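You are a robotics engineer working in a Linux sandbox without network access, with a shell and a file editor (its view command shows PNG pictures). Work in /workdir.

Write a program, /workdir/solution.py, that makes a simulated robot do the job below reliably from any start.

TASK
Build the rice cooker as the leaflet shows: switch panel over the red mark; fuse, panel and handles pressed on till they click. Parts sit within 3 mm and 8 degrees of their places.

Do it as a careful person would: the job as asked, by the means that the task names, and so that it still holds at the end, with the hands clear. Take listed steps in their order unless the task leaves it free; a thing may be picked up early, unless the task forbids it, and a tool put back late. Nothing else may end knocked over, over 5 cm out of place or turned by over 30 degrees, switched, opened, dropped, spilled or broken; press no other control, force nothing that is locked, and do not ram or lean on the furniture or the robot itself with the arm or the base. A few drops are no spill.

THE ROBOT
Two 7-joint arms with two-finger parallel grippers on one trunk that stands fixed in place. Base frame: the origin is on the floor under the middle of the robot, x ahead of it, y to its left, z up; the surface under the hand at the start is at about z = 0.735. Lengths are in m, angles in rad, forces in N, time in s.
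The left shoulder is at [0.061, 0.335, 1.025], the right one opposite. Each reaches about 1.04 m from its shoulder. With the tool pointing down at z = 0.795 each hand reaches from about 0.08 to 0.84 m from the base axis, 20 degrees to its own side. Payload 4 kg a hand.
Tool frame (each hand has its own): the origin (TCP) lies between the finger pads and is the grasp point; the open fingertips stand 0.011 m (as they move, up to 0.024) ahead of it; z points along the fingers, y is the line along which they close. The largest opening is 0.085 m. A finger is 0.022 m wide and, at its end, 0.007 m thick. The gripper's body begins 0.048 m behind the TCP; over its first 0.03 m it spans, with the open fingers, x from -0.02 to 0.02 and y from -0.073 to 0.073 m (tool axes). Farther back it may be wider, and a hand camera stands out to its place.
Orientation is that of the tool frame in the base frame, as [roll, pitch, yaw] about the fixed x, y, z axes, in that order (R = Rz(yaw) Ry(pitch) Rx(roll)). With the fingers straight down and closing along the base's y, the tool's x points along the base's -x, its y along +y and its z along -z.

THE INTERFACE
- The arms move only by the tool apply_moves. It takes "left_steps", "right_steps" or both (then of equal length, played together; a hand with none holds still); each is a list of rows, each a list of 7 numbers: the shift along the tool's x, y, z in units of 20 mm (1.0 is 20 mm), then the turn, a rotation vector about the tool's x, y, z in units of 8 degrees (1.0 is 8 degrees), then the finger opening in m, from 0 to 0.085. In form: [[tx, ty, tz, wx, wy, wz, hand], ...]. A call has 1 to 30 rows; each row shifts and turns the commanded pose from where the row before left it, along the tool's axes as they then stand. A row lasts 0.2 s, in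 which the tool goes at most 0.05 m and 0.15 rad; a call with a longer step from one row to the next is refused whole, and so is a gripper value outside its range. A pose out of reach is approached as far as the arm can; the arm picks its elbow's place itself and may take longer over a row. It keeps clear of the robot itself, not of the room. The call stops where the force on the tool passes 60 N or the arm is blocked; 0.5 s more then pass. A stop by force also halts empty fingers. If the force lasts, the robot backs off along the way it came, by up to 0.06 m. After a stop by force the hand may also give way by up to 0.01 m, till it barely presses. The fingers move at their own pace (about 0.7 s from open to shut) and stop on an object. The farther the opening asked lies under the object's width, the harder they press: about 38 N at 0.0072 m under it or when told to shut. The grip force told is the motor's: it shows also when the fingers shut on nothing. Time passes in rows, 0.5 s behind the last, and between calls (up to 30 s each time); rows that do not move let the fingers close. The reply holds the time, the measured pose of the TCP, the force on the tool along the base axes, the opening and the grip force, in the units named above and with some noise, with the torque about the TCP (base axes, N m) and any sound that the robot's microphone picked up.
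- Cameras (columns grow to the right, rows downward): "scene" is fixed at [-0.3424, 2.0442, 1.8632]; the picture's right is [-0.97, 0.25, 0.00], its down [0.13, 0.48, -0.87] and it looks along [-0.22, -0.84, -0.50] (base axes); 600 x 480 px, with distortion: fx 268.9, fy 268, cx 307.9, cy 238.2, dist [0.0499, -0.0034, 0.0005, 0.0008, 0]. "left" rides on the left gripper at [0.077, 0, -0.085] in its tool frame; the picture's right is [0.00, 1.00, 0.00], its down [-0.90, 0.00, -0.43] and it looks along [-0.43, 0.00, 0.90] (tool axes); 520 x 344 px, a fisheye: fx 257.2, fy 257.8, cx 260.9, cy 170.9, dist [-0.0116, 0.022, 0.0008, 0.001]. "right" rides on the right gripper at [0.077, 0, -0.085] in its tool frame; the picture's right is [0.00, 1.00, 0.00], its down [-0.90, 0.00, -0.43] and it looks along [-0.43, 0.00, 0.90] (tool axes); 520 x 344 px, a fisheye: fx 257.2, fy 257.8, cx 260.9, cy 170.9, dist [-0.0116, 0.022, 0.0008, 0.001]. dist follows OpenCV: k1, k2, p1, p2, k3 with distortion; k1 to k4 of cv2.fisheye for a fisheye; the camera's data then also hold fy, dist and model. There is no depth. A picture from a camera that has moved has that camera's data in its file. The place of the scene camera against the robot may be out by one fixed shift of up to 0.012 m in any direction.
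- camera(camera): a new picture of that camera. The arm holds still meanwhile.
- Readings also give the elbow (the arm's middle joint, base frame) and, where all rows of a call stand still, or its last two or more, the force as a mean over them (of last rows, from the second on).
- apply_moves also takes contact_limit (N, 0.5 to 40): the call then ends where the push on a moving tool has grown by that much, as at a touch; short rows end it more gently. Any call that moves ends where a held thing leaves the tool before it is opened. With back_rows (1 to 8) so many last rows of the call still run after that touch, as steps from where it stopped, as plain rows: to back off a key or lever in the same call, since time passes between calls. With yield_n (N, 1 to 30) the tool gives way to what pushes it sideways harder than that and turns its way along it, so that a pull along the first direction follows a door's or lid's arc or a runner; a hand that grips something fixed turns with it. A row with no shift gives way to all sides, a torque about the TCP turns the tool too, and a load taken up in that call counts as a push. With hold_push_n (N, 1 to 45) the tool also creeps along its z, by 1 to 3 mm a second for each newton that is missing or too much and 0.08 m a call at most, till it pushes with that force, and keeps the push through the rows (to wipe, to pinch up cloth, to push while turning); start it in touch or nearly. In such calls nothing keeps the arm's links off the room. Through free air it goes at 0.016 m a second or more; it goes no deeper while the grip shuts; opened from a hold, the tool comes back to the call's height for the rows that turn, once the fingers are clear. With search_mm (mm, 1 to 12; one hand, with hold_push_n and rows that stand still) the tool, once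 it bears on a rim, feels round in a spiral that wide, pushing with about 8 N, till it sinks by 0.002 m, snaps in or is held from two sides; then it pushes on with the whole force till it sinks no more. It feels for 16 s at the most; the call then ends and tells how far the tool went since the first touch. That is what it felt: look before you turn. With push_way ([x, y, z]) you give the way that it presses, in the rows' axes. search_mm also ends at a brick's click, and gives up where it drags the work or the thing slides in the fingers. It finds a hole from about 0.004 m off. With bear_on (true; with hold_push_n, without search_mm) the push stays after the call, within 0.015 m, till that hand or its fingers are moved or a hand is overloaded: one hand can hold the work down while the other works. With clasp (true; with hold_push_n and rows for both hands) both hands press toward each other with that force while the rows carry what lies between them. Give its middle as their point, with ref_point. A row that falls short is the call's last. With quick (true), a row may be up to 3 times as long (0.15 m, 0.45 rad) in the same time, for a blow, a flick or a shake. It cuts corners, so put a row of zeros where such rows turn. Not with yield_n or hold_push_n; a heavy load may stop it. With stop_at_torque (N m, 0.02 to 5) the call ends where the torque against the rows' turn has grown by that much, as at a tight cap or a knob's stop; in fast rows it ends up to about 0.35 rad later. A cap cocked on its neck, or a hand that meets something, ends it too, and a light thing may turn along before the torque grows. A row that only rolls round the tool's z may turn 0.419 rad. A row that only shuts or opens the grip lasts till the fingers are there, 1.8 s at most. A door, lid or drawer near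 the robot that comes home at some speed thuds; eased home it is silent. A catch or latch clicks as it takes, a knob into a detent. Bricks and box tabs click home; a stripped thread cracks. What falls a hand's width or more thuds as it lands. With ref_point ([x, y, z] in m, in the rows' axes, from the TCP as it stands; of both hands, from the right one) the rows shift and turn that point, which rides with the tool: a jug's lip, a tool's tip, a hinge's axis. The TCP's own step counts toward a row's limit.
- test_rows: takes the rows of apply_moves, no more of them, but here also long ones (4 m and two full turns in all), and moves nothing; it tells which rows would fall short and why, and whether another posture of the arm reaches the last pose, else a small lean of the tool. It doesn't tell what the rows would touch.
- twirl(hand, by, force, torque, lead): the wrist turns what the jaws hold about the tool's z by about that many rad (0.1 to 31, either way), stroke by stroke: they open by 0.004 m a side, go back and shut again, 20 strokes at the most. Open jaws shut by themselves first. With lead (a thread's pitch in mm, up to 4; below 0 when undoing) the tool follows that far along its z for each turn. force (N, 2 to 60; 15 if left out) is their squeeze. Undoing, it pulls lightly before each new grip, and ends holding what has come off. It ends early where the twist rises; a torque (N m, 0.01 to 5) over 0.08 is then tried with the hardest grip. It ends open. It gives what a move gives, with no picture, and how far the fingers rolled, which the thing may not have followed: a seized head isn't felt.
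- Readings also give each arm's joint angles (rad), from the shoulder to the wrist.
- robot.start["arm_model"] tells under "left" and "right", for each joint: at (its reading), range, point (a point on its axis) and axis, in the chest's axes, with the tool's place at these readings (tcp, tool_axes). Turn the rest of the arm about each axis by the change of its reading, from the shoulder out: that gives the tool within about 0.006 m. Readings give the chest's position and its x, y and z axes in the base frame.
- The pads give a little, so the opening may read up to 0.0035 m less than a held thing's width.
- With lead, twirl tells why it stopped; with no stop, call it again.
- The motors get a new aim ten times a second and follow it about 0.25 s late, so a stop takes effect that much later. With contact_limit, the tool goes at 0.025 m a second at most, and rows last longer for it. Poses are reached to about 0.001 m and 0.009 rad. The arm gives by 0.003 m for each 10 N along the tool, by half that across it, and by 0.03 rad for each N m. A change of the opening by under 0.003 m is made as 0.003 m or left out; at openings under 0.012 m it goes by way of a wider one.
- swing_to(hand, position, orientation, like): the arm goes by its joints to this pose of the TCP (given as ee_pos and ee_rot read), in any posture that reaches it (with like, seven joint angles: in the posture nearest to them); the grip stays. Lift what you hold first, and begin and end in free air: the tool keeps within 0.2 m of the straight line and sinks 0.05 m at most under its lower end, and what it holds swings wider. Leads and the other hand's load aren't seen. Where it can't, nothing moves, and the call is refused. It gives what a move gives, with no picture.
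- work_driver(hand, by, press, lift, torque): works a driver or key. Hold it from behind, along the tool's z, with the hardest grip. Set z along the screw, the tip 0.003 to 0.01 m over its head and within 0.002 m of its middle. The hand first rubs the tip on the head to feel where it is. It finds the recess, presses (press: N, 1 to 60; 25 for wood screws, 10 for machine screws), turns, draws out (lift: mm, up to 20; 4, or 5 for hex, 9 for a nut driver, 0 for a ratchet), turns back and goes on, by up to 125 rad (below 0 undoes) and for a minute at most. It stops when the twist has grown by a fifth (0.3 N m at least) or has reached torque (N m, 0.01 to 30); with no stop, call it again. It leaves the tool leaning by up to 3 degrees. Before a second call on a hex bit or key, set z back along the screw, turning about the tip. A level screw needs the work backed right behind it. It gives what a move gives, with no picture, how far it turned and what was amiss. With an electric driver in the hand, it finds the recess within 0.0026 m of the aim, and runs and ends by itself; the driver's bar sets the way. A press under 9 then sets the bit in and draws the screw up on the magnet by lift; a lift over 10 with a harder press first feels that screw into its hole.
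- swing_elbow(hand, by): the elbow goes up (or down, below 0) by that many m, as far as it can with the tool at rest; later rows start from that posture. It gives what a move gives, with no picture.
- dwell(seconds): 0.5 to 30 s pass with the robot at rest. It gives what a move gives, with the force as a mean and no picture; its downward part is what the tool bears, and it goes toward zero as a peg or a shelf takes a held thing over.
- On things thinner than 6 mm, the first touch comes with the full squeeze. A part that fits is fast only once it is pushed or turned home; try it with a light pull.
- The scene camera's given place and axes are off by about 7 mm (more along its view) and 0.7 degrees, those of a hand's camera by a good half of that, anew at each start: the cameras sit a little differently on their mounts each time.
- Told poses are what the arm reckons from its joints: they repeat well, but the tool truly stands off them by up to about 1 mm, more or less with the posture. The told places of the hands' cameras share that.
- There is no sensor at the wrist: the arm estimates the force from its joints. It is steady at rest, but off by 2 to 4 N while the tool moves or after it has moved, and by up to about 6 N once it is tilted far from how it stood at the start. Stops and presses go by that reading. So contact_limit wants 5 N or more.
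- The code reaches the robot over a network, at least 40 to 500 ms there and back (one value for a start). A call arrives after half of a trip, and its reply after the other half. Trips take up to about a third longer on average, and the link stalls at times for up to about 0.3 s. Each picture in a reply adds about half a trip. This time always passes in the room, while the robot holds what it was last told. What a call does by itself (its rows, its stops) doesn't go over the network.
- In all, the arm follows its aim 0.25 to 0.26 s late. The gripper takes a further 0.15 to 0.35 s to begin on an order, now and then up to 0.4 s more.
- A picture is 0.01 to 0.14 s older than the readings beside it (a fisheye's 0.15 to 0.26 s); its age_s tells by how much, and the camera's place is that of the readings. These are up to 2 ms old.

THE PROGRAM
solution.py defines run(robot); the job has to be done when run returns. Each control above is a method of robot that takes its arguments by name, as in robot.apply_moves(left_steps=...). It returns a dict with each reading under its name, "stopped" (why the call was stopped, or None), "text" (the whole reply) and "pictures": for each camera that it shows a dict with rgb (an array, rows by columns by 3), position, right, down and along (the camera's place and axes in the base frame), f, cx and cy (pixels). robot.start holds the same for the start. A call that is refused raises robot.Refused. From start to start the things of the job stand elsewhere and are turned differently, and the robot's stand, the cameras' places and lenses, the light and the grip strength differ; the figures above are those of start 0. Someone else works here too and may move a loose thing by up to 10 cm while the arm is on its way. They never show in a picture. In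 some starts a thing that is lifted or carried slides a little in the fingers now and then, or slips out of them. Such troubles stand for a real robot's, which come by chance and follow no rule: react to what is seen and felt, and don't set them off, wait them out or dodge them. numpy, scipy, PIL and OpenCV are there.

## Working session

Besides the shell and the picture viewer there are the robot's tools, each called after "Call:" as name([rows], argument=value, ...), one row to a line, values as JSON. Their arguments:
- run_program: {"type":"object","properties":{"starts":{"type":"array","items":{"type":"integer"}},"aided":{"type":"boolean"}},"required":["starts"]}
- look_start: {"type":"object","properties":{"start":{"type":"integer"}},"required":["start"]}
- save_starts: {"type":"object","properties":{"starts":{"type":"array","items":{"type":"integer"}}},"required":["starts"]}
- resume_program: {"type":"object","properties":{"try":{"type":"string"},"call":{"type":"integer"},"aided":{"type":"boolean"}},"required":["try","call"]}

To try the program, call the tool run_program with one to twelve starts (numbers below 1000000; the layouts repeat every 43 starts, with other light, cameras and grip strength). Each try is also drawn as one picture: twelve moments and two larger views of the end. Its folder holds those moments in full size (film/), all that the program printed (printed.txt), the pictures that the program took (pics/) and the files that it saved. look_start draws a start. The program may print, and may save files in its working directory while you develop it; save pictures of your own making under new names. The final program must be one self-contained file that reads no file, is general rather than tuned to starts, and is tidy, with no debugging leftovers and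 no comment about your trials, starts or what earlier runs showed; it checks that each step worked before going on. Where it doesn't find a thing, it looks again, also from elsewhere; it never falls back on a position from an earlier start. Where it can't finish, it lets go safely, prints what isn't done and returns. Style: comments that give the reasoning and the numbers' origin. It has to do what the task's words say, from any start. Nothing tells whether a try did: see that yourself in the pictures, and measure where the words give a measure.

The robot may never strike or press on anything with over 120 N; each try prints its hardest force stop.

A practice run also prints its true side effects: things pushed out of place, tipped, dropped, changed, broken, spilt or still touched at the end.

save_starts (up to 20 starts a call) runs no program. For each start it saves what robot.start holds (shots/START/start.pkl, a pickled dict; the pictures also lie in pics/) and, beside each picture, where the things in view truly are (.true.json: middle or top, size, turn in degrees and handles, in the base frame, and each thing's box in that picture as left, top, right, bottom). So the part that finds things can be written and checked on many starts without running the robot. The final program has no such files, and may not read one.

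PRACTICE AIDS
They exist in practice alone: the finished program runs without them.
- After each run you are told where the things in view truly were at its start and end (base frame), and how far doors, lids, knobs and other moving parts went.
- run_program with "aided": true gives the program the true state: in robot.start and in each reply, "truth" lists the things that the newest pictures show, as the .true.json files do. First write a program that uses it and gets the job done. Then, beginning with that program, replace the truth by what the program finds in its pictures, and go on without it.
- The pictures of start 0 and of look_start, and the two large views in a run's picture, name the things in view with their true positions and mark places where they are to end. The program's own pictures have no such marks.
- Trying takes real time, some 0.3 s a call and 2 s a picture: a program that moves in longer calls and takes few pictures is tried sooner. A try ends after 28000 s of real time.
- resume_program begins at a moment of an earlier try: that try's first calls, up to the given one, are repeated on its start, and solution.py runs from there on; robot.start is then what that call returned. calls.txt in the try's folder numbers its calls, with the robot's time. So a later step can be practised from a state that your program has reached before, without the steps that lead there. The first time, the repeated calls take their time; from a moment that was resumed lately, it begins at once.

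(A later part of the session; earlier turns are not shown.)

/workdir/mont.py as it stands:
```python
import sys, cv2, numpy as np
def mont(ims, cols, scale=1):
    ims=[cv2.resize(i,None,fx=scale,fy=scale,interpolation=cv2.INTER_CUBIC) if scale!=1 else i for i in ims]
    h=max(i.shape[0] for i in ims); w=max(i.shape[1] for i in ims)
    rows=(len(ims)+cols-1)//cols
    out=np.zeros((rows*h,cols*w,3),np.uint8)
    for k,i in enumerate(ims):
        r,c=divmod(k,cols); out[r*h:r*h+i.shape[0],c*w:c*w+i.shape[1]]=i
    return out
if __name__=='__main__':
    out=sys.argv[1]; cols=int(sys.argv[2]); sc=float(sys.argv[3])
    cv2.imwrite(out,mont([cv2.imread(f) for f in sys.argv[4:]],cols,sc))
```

```bash
cd /workdir && ls runs/019_start2 runs/019_start2/film | head -40; cat runs/019_start2/printed.txt | head -30; cat t30.py; cat see.py see2.py; cat lib.py | head -60
```

```text
runs/019_start2:
calls.txt
dev.txt
film
film.png
log.pkl
notes.pkl
pics
printed.txt
snaps.pkl
solution.py

runs/019_start2/film:
00_0s.png
01_45s.png
02_92s.png
03_138s.png
04_174s.png
05_251s.png
06_312s.png
07_436s.png
08_538s.png
09_741s.png
10_870s.png
11_987s.png
end 548 986 left 0
from see import *
import sys
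for a in sys.argv[1:]:
    run,st=map(int,a.split(':'));L,shots=load(run,st);prev=None;base=None;print('==',a)
    N={n[0]:n[1]+' '+n[2][-6:] for n in notes(run,st) if n[1]!='host'}
    for s in shots:
        T={t['name'].split()[-1]:t for t in s.truth or []}
        base=T.get('base',base)
        if 'shell' in T and base and np.linalg.norm(np.subtract(T['shell']['centre'],base['centre'])[:2])<.02 and T['shell']['centre'][2]<.803:
            def axis(t,off): return np.array(t['centre'][:2])/MM-off*np.array([np.sin(t['yaw']*DEG),-np.cos(t['yaw']*DEG)])
            b=axis(base,.5);row=(tuple(b.round(1)),tuple((axis(T['shell'],9.5)-b).round(1)),*[(k,tuple((axis(T[k],0)-b).round(1)),T[k]['tilt']) for k in('pot','lid') if k in T and np.linalg.norm(axis(T[k],0)-b)<10])
            row=str(row).replace('np.float64','').replace('(','').replace(')','')
            if row!=prev and s.call<int(620): print(s.call,N.get(s.call,''),row)
            prev=row
from dl import *
import sys,functools
@functools.cache
def get(run,st): return load(run,st),notes(run,st)
def scene(run,st,call,tag=None):
    (L,shots),N=get(run,st)
    n=[n for n in N if n[0]==call and (tag is None or n[1]==tag)][-1]
    s=shot_at(shots,call);s.eye=Eye();s.eye.error=n[5];s.eye.gain=n[7]
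    return s,Thing(KINDS[n[2]],n[3]),[Thing(KINDS[a],p) for a,p in n[6]],n
def view(s,th,others,size=420,dots=True,gamma=.8):
    e=s.edges_of(th,others)
    allp=s.project(carry(th.pose,th.kind.skin));allp=np.clip(allp,0,[520,344])
    c=(allp.min(0)+allp.max(0))/2;half=max(28,(allp.max(0)-allp.min(0)).max()/2*1.15+6);scale=size/2/half
    M=np.array([[scale,0,size/2-scale*c[0]],[0,scale,size/2-scale*c[1]]])
    im=cv2.warpAffine((255*(s.rgb[...,::-1]/255)**gamma).astype(np.uint8),M,(size,size),flags=cv2.INTER_CUBIC)
    if len(e) and dots:
        px,nm=s.outline(th.pose,e);off,stg=snap(s.tones(th.kind),px,nm,e[:,6],1.5)
        for p,o,g in zip(px,off,stg):
            col=(0,255,0) if abs(o)<.8 and g>FAINT else (0,0,255) if g<=FAINT else (255,0,255)
            cv2.circle(im,tuple(np.round((M@[*p,1])*16).astype(int)),20,col,-1,cv2.LINE_AA,4)
    return im
if __name__=='__main__':
    ims=[]
    for a in sys.argv[1:]:
        run,st,call,*tag=a.split(':')
        s,th,others,n=scene(int(run),int(st),int(call),*tag)
        im=view(s,th,others);cv2.putText(im,f"{a} {n[8][0]:.2f}",(4,14),0,.5,(0,255,255));ims.append(im)
    cv2.imwrite('v/a.png',mont(ims,4))
from see import *
# whole pictures with edge dots of the fitted thing
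def whole(s,th,others,scale=1.5,gamma=.8):
    im=cv2.resize((255*(s.rgb[...,::-1]/255)**gamma).astype(np.uint8),None,fx=scale,fy=scale,interpolation=cv2.INTER_CUBIC)
    e=s.edges_of(th,others)
    if len(e):
        px,nm=s.outline(th.pose,e);off,stg=snap(s.tones(th.kind),px,nm,e[:,6],1.5)
        for p,o,g in zip(px,off,stg):
            col=(0,255,0) if abs(o)<1.1 and g>FAINT else (0,0,255) if g<=FAINT else (255,0,255)
            cv2.circle(im,tuple(np.round(((p+.5)*scale-.5)*16).astype(int)),24,col,-1,cv2.LINE_AA,4)
    return im
if __name__=='__main__':
    ims=[]
    for a in sys.argv[1:]:
        run,st,call,*tag=a.split(':')
        s,th,others,n=scene(int(run),int(st),int(call),*tag)
        im=whole(s,th,others);cv2.putText(im,f"{a} {n[8][0]:.2f}",(44,14),0,.5,(0,255,255));ims.append(im)
    cv2.imwrite('v/a.png',mont(ims,2))
import os
for _p in ['p0_head','p1_shapes','p2_vision','p2b_find','p3_arm','p4_plan','p5_job']:
    _f=f'/workdir/src/{_p}.py'
    if os.path.exists(_f): exec(compile(open(_f).read(),_f,'exec'))
```

```bash
cd /workdir && python f.py 19 | cut -c1-170 | head -150
```

```text
===== 019_start11
[48] t=124 ceramic post SEAT left w15 [361.  -5. 746.] h-90 l0 -> [587. -62. 743.] h-96 l0
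  [61] load post 0.51/49 d[-0.  -0.4 -0. ] r[-0. -0. -0.] | t-e [-1.5 -1.3 -0. ] tilt 0
  [66] load post 0.50/42 d[ 0.  -0.1 -0. ] r[ 0.  0. -0.] | t-e [-2.3 -1.9  0.4] tilt 0
[131] t=275 thermal fuse down right w26 [361.  -6. 741.] h-42 l50 -> [360.  -5. 735.] h-30 l40
  [143] load fuse 0.50/56 d[ 0.  -0.1  0. ] r[-0.   0.   0.1] | t-e [-0.4  0.5 -1. ] tilt 90
  [146] load fuse 0.48/64 d[0.  0.2 0. ] r[-0.   0.  -0.2] | t-e [-1.3 -0.1 -0.7] tilt 1
  [152] loose fuse 0.85/82 d[0.5 0.9 0. ] r[0.  0.  5.3] | t-e [ 0.5 -0.9  0. ] tilt 0
[153] t=315 thermal fuse SEAT right w12 [360.  -4. 743.] h-115 l0 -> [ 622. -140.  743.] h-96 l0
  [160] loose fuse 1.00/82 d[-0.  -0.5  0. ] r[ 0.  0. -6.] | t-e [ 0.6 -0.4  0. ] tilt 0
[179] t=365 switch arm down left w22 [731.  -3. 739.] h-72 l14 -> [360. 135. 735.] h-162 l14
  [188] loose arm 0.89/9 d[5.8 2.1 0. ] r[ 0.   0.  -5.5] | t-e [-5.1 -2.4  0. ] tilt 0
the switch arm lies too near its neighbour for this grip; looking again
[212] t=425 switch arm down left w22 [731.  -3. 739.] h-72 l14 -> [360. 135. 735.] h-162 l14
  [218] loose arm 0.82/11 d[-1.3 -2.1  0. ] r[0.  0.  2.2] | t-e [-1.2 -0.4  0. ] tilt 0
  [223] load arm 0.00/0 d[0. 0. 0.] r[-0.  0. -0.] | t-e [-0.4 -2.4  0. ] tilt 0
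  [228] load arm 0.46/56 d[0.  0.4 0. ] r[ 0.   0.  -0.1] | t-e [-1.   0.4  1.3] tilt 2
[235] t=468 switch arm SEAT right w9 [361. 137. 739.] h34 l0 -> [ 604. -101.  743.] h-6 l0
    [248] apply_moves stopped in row 8 (right hand): the held thing left the tool; the commanded pose is now the measured one {'open': (0.0851, 0.0)}
the right hand was stopped in row 8 (right hand): the held thing left the tool; the commanded pose is now the measured one; looking again
  found switch arm 0.95 [364. 140. 739.] [0. 0. 1.]
[350] t=706 pot sensor SEAT right w25 [ 743. -222.  743.] h90 l0 -> [ 606. -100.  768.] h85 l0
  faces False z agree 1.0 y agree 1.0
[461] t=913 side handle SEAT right w46 [421.  -5. 743.] h36 l0 -> [615.  -4. 821.] h84 l0
    [477] apply_moves stopped in row 6 (right hand): the held thing left the tool; the commanded pose is now the measured one {'heard': 'thud', 'open': (0.0851, 0.0385)}
the right hand was stopped in row 6 (right hand): the held thing left the tool; the commanded pose is now the measured one; looking again
  found side handle 0.86 [440.  -4. 743.] [0. 0. 1.]
[600] t=1198 inner pot SEAT right w8 [ 680. -346.  780.] h45 l25 -> [607. -98. 780.] h54 l25
  [612] load pot 0.93/193 d[0.1 3.3 1.7] r[-1.7 -0.1  0. ] | t-e [-0.  -0.9 -0.5] tilt 2
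  lower -1.9 False
[626] t=1256 lid SEAT right w30 [ 368. -243.  756.] h30 l7 -> [606. -99. 856.] h39 l7
The rice cooker is built.
===== 019_start12
[45] t=110 ceramic post SEAT right w15 [ 737. -147.  746.] h60 l7 -> [ 628. -137.  743.] h61 l7
the fingers did not close on the ceramic post; looking again
  found ceramic post 0.95 [ 721. -205.  746.] [0. 0. 1.]
[360] t=642 side handle SEAT right w46 [549.   3. 743.] h166 l0 -> [ 688. -158.  821.] h-179 l0
  lower 7.3 True
  slide 0
  lower 6.7 True
  slide 0
[420] t=745 switch panel down left w46 [410. -21. 743.] h-166 l35 -> [410. -20. 735.] h-150 l55
  [433] load panel 0.52/96 d[-0.  -0.4 -0. ] r[ 0.   0.  -0.1] | t-e [ 2.7 -1.  -1.2] tilt 90
  [437] load panel 0.39/96 d[ 0.  -0.3  0. ] r[ 0. -0.  0.] | t-e [ 3.2 -1.3 -0.6] tilt 0
[471] t=848 inner pot SEAT right w8 [ 765. -409.  780.] h45 l25 -> [ 594. -159.  780.] h46 l25
  [497] seat pot 0.94/222 d[ 1.2 -2.   0. ] r[0. 0. 0.] | t-e [ 0.4 -0.3 -0.7] tilt 0
the inner pot cannot be brought into position; looking again
the inner pot cannot be brought into position; looking again
the inner pot cannot be brought into position; looking again
the inner pot cannot be brought into position; looking again
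the inner pot cannot be brought into position; looking again
the inner pot cannot be brought into position; looking again
the inner pot cannot be brought into position; looking again
Not mounted: inner pot, lid
===== 019_start13
[132] t=264 thermal fuse down right w16 [788. -10. 741.] h48 l28 -> [402. 112. 741.] h108 l28
    [151] apply_moves stopped in row 5 (right hand): the held thing left the tool; the commanded pose is now the measured one {'open': (0.0853, 0.0087)}
the right hand was stopped in row 5 (right hand): the held thing left the tool; the commanded pose is now the measured one; looking again
  found thermal fuse 0.57 [ 479. -136.  743.] [0. 0. 1.]
  check fuse 0.30/74 (5)
  [177] loose fuse 0.45/71 d[ 1.1 -1.5  0. ] r[0.  0.  1.8] | t-e [-70.6 251.5   5. ] tilt 90
  faces True z agree -0.0 y agree 0.0
[177] t=349 thermal fuse down right w26 [ 481. -137.  743.] h-176 l35 -> [403. 119. 741.] h150 l55
  [184] loose fuse 0.40/81 d[-0.6  0.7  0. ] r[0.  0.  4.4] | t-e [-70.  250.8   5. ] tilt 90
the thermal fuse is not where it was; looking again
[205] t=404 thermal fuse down right w26 [ 479. -138.  743.] h-179 l35 -> [403. 119. 741.] h150 l55
  [213] loose fuse 0.38/81 d[1.9 0.3 0. ] r[-0.   0.   3.9] | t-e [-70.7 251.7   5. ] tilt 90
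the thermal fuse is not where it was; looking again
[234] t=453 thermal fuse down right w26 [ 480. -138.  743.] h-178 l35 -> [403. 119. 741.] h150 l55
  [241] loose fuse 0.42/81 d[1.5 0.8 0. ] r[ 0.  -0.   4.2] | t-e [-71.  251.4   5. ] tilt 90
the fingers did not close on the thermal fuse; looking again
[265] t=518 thermal fuse down right w26 [ 479. -138.  743.] h-179 l35 -> [403. 119. 741.] h150 l55
  [272] loose fuse 0.52/67 d[-10.7  -0.3   0. ] r[-0.  -0.   3.8] | t-e [-58.2 252.4   5. ] tilt 90
the thermal fuse is not where it was; looking again
[293] t=568 thermal fuse down right w26 [ 479. -136.  743.] h-178 l35 -> [403. 119. 741.] h150 l55
  [301] loose fuse 0.41/81 d[ 1.2 -0.8  0. ] r[-0.   0.   4.7] | t-e [-70.7 251.2   5. ] tilt 90
the thermal fuse is not where it was; looking again
[320] t=623 thermal fuse down right w26 [ 479. -138.  743.] h-179 l35 -> [403. 119. 741.] h150 l55
  [327] loose fuse 0.41/81 d[1.7 0.2 0. ] r[0.  0.  3.7] | t-e [-70.6 251.5   5. ] tilt 90
the thermal fuse is not where it was; looking again
Not mounted: thermal fuse, switch arm, sensor spring, heating plate, pot sensor, shell, side handle, side handle, switch panel, inner pot, lid
===== 019_start14
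[21] t=44 ceramic post SEAT right w15 [ 554. -322.  746.] h90 l0 -> [ 657. -204.  743.] h90 l0
  [34] load post 0.25/44 d[-0.  0. -0.] r[-0. -0. -0.] | t-e [-3.   0.7 -1.1] tilt 0
  [39] load post 0.42/38 d[-0.  -0.1 -0. ] r[-0.  0. -0.] | t-e [-3.5  0.7 -0.8] tilt 0
[47] t=107 ceramic post SEAT right w15 [498. -85. 746.] h90 l0 -> [ 594. -170.  743.] h90 l0
  [59] load post 0.34/41 d[ 0.  -0.4  0. ] r[-0.  0. -0.] | t-e [-3.2  0.6 -0.5] tilt 0
  [64] load post 0.37/41 d[-0.  -0.3 -0. ] r[-0. -0. -0.] | t-e [-2.9  0.6 -0.5] tilt 0
[72] t=143 ceramic post SEAT right w15 [501. -37. 746.] h90 l0 -> [ 594. -243.  743.] h91 l0
  [85] load post 0.36/42 d[ 0.  -0.4  0. ] r[0. 0. 0.] | t-e [-3.   1.5 -0.9] tilt 0
  [90] load post 0.45/42 d[ 0.  -0.3  0. ] r[-0.  0.  0.] | t-e [-2.7  0.4 -0.5] tilt 0
[104] t=186 thermal fuse down right w16 [ 757. -207.  741.] h-173 l7 -> [354. -35. 741.] h127 l7
  check fuse 0.21/84 (3)
[151] t=258 thermal fuse SEAT right w12 [361. -28. 743.] h120 l0 -> [ 637. -244.  743.] h90 l0
  [164] load fuse 0.44/48 d[-0.  -0.2 -0. ] r[-0.  0. -0.] | t-e [-2.9 -0.4 -1. ] tilt 0
[252] t=426 pot sensor SEAT right w25 [ 657. -334.  743.] h75 l0 -> [ 615. -206.  768.] h76 l0
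  [264] load sensor 0.31/84 d[-0.   0.3 -0. ] r[0. 0. 0.] | t-e [-3.5 -1.  -0.7] tilt 0
  [269] load sensor 0.52/84 d[-0.  0.  0.] r[ 0.  0. -0.] | t-e [-3.6 -0.3 -0.5] tilt 0
[282] t=470 shell SEAT right w5 [682.  49. 785.] h-33 l0 -> [ 614. -206.  751.] h-29 l0
the shell is not where it was; looking again
   still shell [   0.08 1147.  ]
  found shell 0.80 [638.  93. 785.] [0. 0. 1.]
[350] t=604 side handle SEAT right w46 [ 383. -396.  743.] h21 l14 -> [ 616. -301.  821.] h91 l14
  [361] load handle 0.44/86 d[-0.   0.5  0. ] r[-0.  -0.  -0.2] | t-e [-2.2  0.  -1.2] tilt 0
  [366] load handle 0.35/71 d[ 0.  -0.6  0. ] r[-0.   0.  -0.1] | t-e [-2.8  0.3 -1.1] tilt 0
  lower 7.1 True
  [371] load handle 0.37/71 d[ 0.  -0.6 -0. ] r[ 0.  -0.  -0.1] | t-e [-2.8  0.3 -1.5] tilt 0
  slide 0
[379] t=656 side handle SEAT right w46 [ 389. -179.  743.] h162 l7 -> [ 614. -111.  821.] h91 l7
  [392] load handle 0.42/85 d[ 0. -0. -0.] r[-0.   0.   0.1] | t-e [-1.7 -0.4 -0.8] tilt 0
  [397] load handle 0.39/76 d[0.  0.2 0. ] r[-0.   0.  -0.2] | t-e [-3.  -1.  -1.1] tilt 0
  [397] host shell 0.49/112 d[-0.2 -3.   0. ] r[0.  0.  4.1] | t-e [-0.1  3.7  0. ] tilt 0
  lower 10.3 True
  [402] load handle 0.45/76 d[0.  0.2 0. ] r[-0.   0.  -0.3] | t-e [-2.2 -1.  -0.7] tilt 0
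  [402] host shell 0.45/100 d[-0.4 -0.1  0. ] r[ 0.   0.  -0.1] | t-e [0.3 4.8 0. ] tilt 0
  slide 0
  lower 10.3 True
  [407] load handle 0.50/76 d[-0.   0.2 -0. ] r[-0.   0.  -0.2] | t-e [-2.9 -1.1 -0.5] tilt 0
  [407] host shell 0.40/102 d[-0.1 -0.   0. ] r[ 0.   0.  -0.1] | t-e [0.4 4.8 0. ] tilt 0
  slide 0
  lower 10.5 True
  [412] load handle 0.49/76 d[ 0.   0.2 -0. ] r[-0.   0.  -0.2] | t-e [-3.  -0.5 -1. ] tilt 0
  [412] host shell 0.43/101 d[-0.3 -0.3  0. ] r[ 0.   0.  -0.2] | t-e [-0.3  5.1  0. ] tilt 0
  slide 0
  lower 10.2 True
  [417] load handle 0.45/76 d[-0.   0.2  0. ] r[-0.   0.  -0.3] | t-e [-2.3 -0.8 -0.9] tilt 0
  [417] host shell 0.48/96 d[-0.1  0.5  0. ] r[0.  0.  5.9] | t-e [-0.3  5.5  0. ] tilt 0
  slide 0
  lower 10.3 True
  [422] load handle 0.50/76 d[ 0.   0.2 -0. ] r[ 0.  -0.  -0.2] | t-e [-3.  -1.2 -1.2] tilt 0
  [422] host shell 0.46/104 d[ 0.3 -0.5  0. ] r[0.  0.  0.6] | t-e [-0.5  6.1  0. ] tilt 0
  slide 0
  lower 10.3 True
the side handle does not go into its seat; looking again
[452] t=784 side handle SEAT left w46 [ 388. -178.  743.] h162 l7 -> [ 596. -116.  821.] h101 l7
  [469] host shell 0.60/118 d[0.1 4.8 0. ] r[ 0.  0. -0.] | t-e [-0.6  1.3  0. ] tilt 0
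  lower 28.8 True
  slide 1
  lower 10.2 True
  slide 1
  lower 10.1 True
  slide 1
  lower 10.1 True
  slide 1
  lower 10.1 True
  slide 1
  lower 10.2 True
the side handle does not go into its seat; looking again
[527] t=910 side handle SEAT left w46 [ 390. -179.  743.] h162 l7 -> [ 598. -111.  821.] h100 l7
  lower 10.2 True
```

View /workdir/runs/019_start2/film.png

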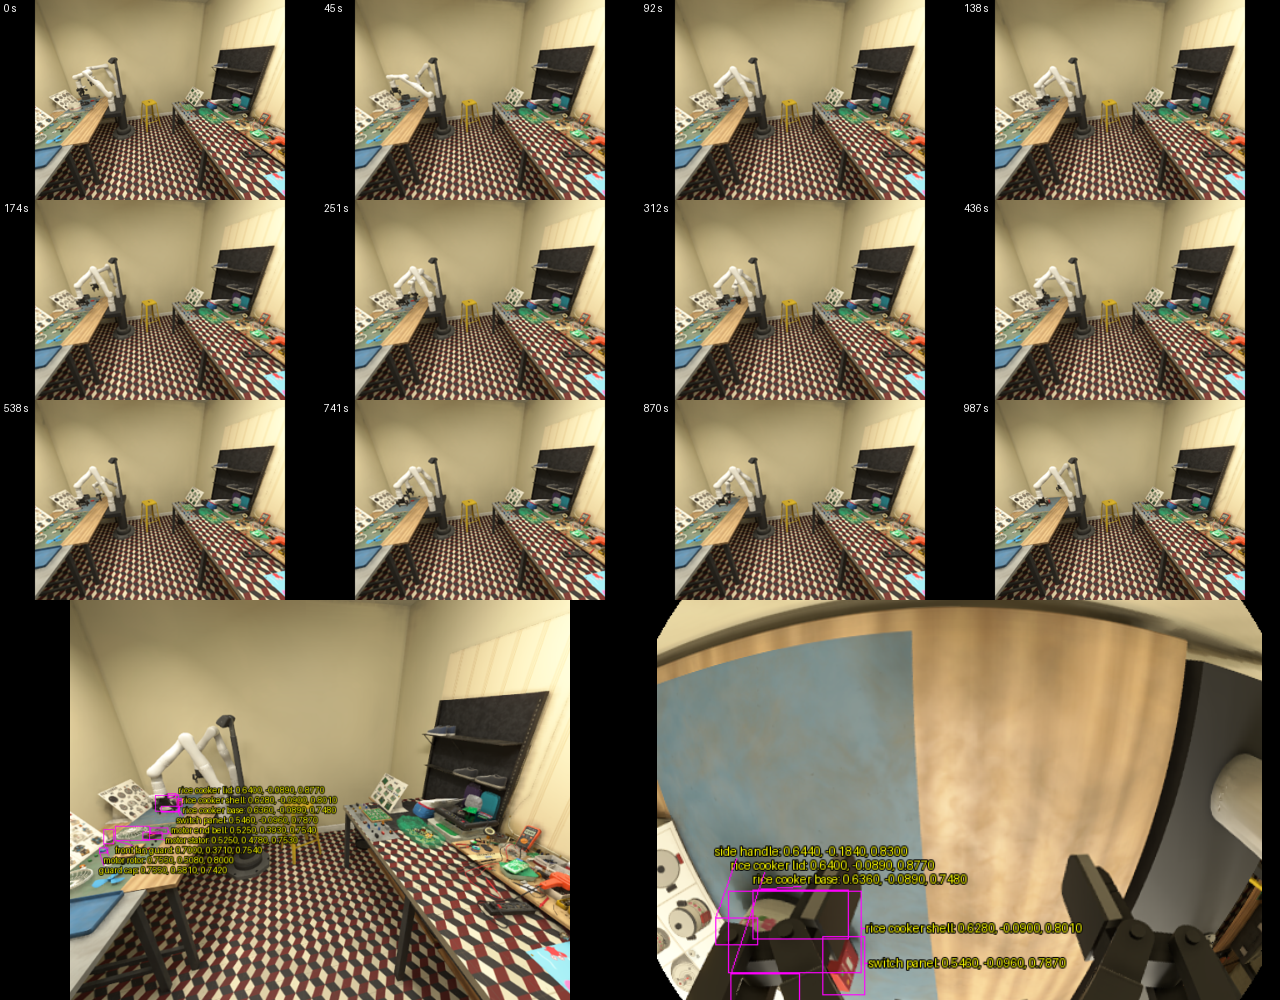

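```bash
cd /workdir && python t30.py 19:2 19:7 19:15 | cut -c1-150; cat dl.py
```

```text
== 19:2
352 seat shell 636.5, -89.0, 1.0, -0.5
381  636.5, -89.0, -0.0, -0.4
406  636.5, -89.0, 1.0, -1.5
474 load  panel 636.5, -89.0, 1.0, -1.4
479 load  panel 636.5, -89.0, 1.0, -0.4
509 load er pot 636.5, -89.0, 1.0, -0.4, 'pot', 3.5, -2.0, 3
518 seat er pot 636.5, -89.0, 1.0, -0.4, 'pot', 3.5, -2.0, 0
539 load lid 636.5, -89.0, 1.0, -0.4, 'pot', 3.5, -2.0, 0, 'lid', 3.5, -2.0, 1
547 seat lid 636.5, -89.0, 1.0, -0.4, 'pot', 3.5, -2.0, 0, 'lid', 3.5, -0.0, 0
== 19:7
292 seat shell 614.5, -105.0, -1.0, 1.2
322  614.5, -105.0, -1.0, 0.2
357  614.5, -105.0, -0.0, 2.2
424 load  panel 614.5, -105.0, 1.0, 2.2
437  614.5, -104.0, -0.0, 1.2
450 load er pot 614.5, -104.0, -0.0, 1.2, 'pot', 2.5, -1.0, 3
459 seat er pot 614.5, -104.0, 2.0, -0.8, 'pot', 3.5, -3.0, 0
480 load lid 614.5, -104.0, 2.0, -0.8, 'pot', 3.5, -3.0, 0, 'lid', 3.5, -3.0, 1
488 seat lid 614.5, -104.0, 2.0, -0.8, 'pot', 3.5, -3.0, 0, 'lid', 4.5, -2.0, 0
510 load lid 614.5, -104.0, 2.0, -0.8, 'pot', 3.5, -3.0, 0, 'lid', 5.5, -2.0, 0
514 load lid 614.5, -104.0, 2.0, -0.8, 'pot', 3.5, -3.0, 0, 'lid', 1.5, -0.0, 1
521 seat lid 614.5, -104.0, 2.0, -0.8, 'pot', 3.5, -2.0, 0, 'lid', 3.5, -2.0, 0
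== 19:15
398 seat shell 621.5, -103.0, 1.0, 1.0
427  621.5, -103.0, 1.0, 1.2
452  621.5, -103.0, 1.0, 1.0
523  621.5, -103.0, 1.0, 2.2
537 load er pot 621.5, -103.0, 1.0, 2.2, 'pot', 1.5, 1.0, 4
545 seat er pot 621.5, -103.0, 1.0, 2.2, 'pot', 2.5, -0.0, 0
567 load lid 621.5, -103.0, 1.0, 2.2, 'pot', 2.5, -0.0, 0, 'lid', 1.5, 1.0, 0
575 seat lid 621.5, -103.0, 1.0, 2.2, 'pot', 2.5, -0.0, 0, 'lid', 3.5, -1.0, 0
from lib import *
import pickle,glob,time
from mont import mont
np.set_printoptions(precision=4,suppress=True,linewidth=200)
def load(run,start='*'):
    d=glob.glob(f'/workdir/runs/{run:03d}_start{start}')[0]
    L=pickle.load(open(d+'/log.pkl','rb'))
    eyes={'left':Eye(),'right':Eye()};shots=[];last=None
    for i,(n,k,r) in enumerate(L):
        if 'left_opening' in r: last=r
        for h in('left','right'):
            if h in r.get('pictures',{}):
                s=Shot(r['pictures'][h],eyes[h],last[h+'_opening']);s.side=h;s.truth=r.get('truth');s.call=i;shots.append(s)
    return L,shots
NAMES={'rice cooker base':BASE,'ceramic post':POST,'switch arm':LEVER,'sensor spring':SPRING,'heating plate':PLATE,'pot sensor':SENSOR,'rice cooker shell':SHELL,'inner pot':POT,'rice cooker lid':LID,'thermal fuse':FUSE,'switch panel':PANEL,'side handle':HANDLE}
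def truths(shots):
    out=[]
    for s in shots:
        for t in s.truth or []:
            if t['name'] in NAMES and not any(o['name']==t['name'] and np.linalg.norm(np.subtract(o['centre'],t['centre']))<.01 for o in out): out.append(t)
    return out
def draw(shot,things,scale=2,others=None,col=(0,255,0)):
    im=cv2.resize(shot.rgb[...,::-1],None,fx=scale,fy=scale,interpolation=cv2.INTER_CUBIC)
    for t in things:
        e=shot.edges_of(t,[o for o in (others or things) if o is not t])
        if len(e):
            for p in shot.project(carry(t.pose,e[:,:3])):
                cv2.circle(im,tuple(np.round(((p+.5)*scale-.5)*16).astype(int)),10,col,-1,cv2.LINE_AA,4)
    return im

SURVEYS=[(9,2)]+[(10,s) for s in (0,3,4,5,14,15,17,18)]
def from_truth(t):
    k=NAMES[t['name']];yaw=t['yaw']*DEG;c=np.array(t['centre'])
    if k is HANDLE: yaw+=np.pi/2
    rest=turn(np.pi/2*X) if t['tilt']>45 else np.eye(3)
    ax=turn(yaw*Z)@rest
    return Thing(k,frame(c-ax@((k.low+k.high)/2),ax))
def on_bench(t):
    t.pose[2,3]+=BENCH_Z-carry(t.pose,t.kind.skin)[:,2].min();return t
def err(th,T):
    t=min((t for t in T if t.kind is th.kind),key=lambda t:np.linalg.norm(t.middle-th.middle))
    a=min(apart(t.pose@s,th.pose)[1] for s in th.kind.alike)/DEG
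    return (th.middle-t.middle)/MM,a
def old(run,eyes):
    log,_=pickle.load(open(f'/workdir/runs/{run:03d}_start0/log.pkl','rb'));out=[]
    for name,cam,pic,rd,tr in log:
        s=Shot(pic,eyes[cam],rd[cam+'_opening']);s.name=name;s.side=cam;s.truth=tr;out.append(s)
    return out
def crop(shot,things,centre,half=70,scale=4,others=None,gamma=1,dots=True):
    c=shot.project(np.array(centre)); x0,y0=int(c[0])-half,int(c[1])-half
    M=np.array([[scale,0,-scale*x0+(scale-1)/2],[0,scale,-scale*y0+(scale-1)/2]],float)
    im=cv2.warpAffine((255*(shot.rgb[...,::-1]/255)**gamma).astype(np.uint8),M,(2*half*scale,)*2,flags=cv2.INTER_CUBIC)
    for t in things if dots else []:
        e=shot.edges_of(t,[o for o in (others or things) if o is not t])
        if len(e):
            for p in shot.project(carry(t.pose,e[:,:3])):
                cv2.circle(im,tuple(np.round((M@[*p,1])*16).astype(int)),14,(0,255,0),-1,cv2.LINE_AA,4)
    return im
KINDS={k.name:k for k in COUNTS}
def notes(run,start='*'):
    d=glob.glob(f'/workdir/runs/{run:03d}_start{start}')[0]
    return pickle.load(open(d+'/notes.pkl','rb'))
def shot_at(shots,call): return next(s for s in shots if s.call==call)
def tr(s,name): return [(t['centre'],t['yaw'],t['tilt'],t['foot_top_z']) for t in s.truth if name in t['name']]
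```

```bash
cd /workdir && cat t25.py; python t25.py 17 18 19 2>&1 | tail -30; python t25.py 18 | tail; python t25.py 19 | tail
```

```text
from see import *
import sys
for d in sorted(glob.glob('runs/0*_start*')):
    run,st=int(d[5:8]),int(d.split('start')[1])
    if run<int(sys.argv[1]): continue
    try: txt=open(d+'/dev.txt').read()
    except Exception: continue
    if 'left the tool' not in txt: continue
    L=pickle.load(open(d+'/log.pkl','rb'))
    for i,(n,k,r) in enumerate(L):
        if 'left the tool' in str(r.get('stopped')):
            side='left' if 'left_steps' in k else 'right'
            print(run,st,i)
            for j in range(i-5,i+1):
                n,k,r=L[j]
                if side+'_ee_pos' in r: print('   ',j,n,len(k.get(side+'_steps',[])),round(r['time_s'],1),np.round(np.array(r[side+'_ee_pos'])/MM),r[side+'_opening'],r[side+'_grip_force'],r.get('heard',''))
18 11 187
    182 apply_moves 2 359.8 [731.  -9. 808.] 0.0343 0.1 
    184 apply_moves 4 362.3 [729. -10. 793.] 0.0343 0.1 
    185 apply_moves 11 365.4 [729. -10. 763.] 0.0343 0.0 
    186 apply_moves 2 367.1 [731. -10. 769.] 0.0136 5.3 
    187 apply_moves 8 368.5 [728. -10. 786.] 0.0147 0.0 
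18 11 272
    267 apply_moves 2 522.3 [494. 153. 811.] 0.0605 0.2 
    269 apply_moves 4 524.7 [495. 152. 796.] 0.0605 0.0 
    270 apply_moves 10 527.6 [494. 152. 766.] 0.0605 0.0 
    271 apply_moves 2 529.8 [494. 152. 766.] 0.0517 38.9 
    272 apply_moves 8 532.2 [494. 151. 786.] 0.0416 0.0 
19 11 248
    243 apply_moves 2 487.5 [338. 121. 806.] 0.0209 0.0 
    245 apply_moves 4 489.8 [336. 121. 791.] 0.0209 0.0 
    246 apply_moves 10 492.7 [336. 121. 761.] 0.0209 0.0 
    247 apply_moves 2 494.6 [336. 121. 761.] 0.0099 40.3 
    248 apply_moves 8 497.2 [335. 121. 781.] 0.0 31.8 
19 11 477
    472 apply_moves 10 937.2 [423.  -2. 762.] 0.0581 0.0 
    473 apply_moves 2 939.6 [424.  -2. 763.] 0.046 39.5 
    474 apply_moves 8 942.1 [423.  -2. 783.] 0.046 39.6 
    476 apply_moves 3 944.6 [423.  -2. 903.] 0.046 39.0 
    477 apply_moves 30 946.6 [452.  -2. 903.] 0.0385 0.0 thud
19 13 151
    146 apply_moves 3 289.9 [777. -21. 876.] 0.0159 23.0 
    147 apply_moves 11 292.9 [415. 100. 876.] 0.0159 22.8 
    148 apply_moves 2 294.2 [415. 101. 809.] 0.0159 23.3 
    149 apply_moves 2 295.4 [415. 101. 810.] 0.0159 23.0 
    151 apply_moves 6 297.9 [415. 100. 784.] 0.0087 0.0 
    473 apply_moves 2 939.6 [424.  -2. 763.] 0.046 39.5 
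    474 apply_moves 8 942.1 [423.  -2. 783.] 0.046 39.6 
    476 apply_moves 3 944.6 [423.  -2. 903.] 0.046 39.0 
    477 apply_moves 30 946.6 [452.  -2. 903.] 0.0385 0.0 thud
19 13 151
    146 apply_moves 3 289.9 [777. -21. 876.] 0.0159 23.0 
    147 apply_moves 11 292.9 [415. 100. 876.] 0.0159 22.8 
    148 apply_moves 2 294.2 [415. 101. 809.] 0.0159 23.3 
    149 apply_moves 2 295.4 [415. 101. 810.] 0.0159 23.0 
    151 apply_moves 6 297.9 [415. 100. 784.] 0.0087 0.0 
    473 apply_moves 2 939.6 [424.  -2. 763.] 0.046 39.5 
    474 apply_moves 8 942.1 [423.  -2. 783.] 0.046 39.6 
    476 apply_moves 3 944.6 [423.  -2. 903.] 0.046 39.0 
    477 apply_moves 30 946.6 [452.  -2. 903.] 0.0385 0.0 thud
19 13 151
    146 apply_moves 3 289.9 [777. -21. 876.] 0.0159 23.0 
    147 apply_moves 11 292.9 [415. 100. 876.] 0.0159 22.8 
    148 apply_moves 2 294.2 [415. 101. 809.] 0.0159 23.3 
    149 apply_moves 2 295.4 [415. 101. 810.] 0.0159 23.0 
    151 apply_moves 6 297.9 [415. 100. 784.] 0.0087 0.0 
```

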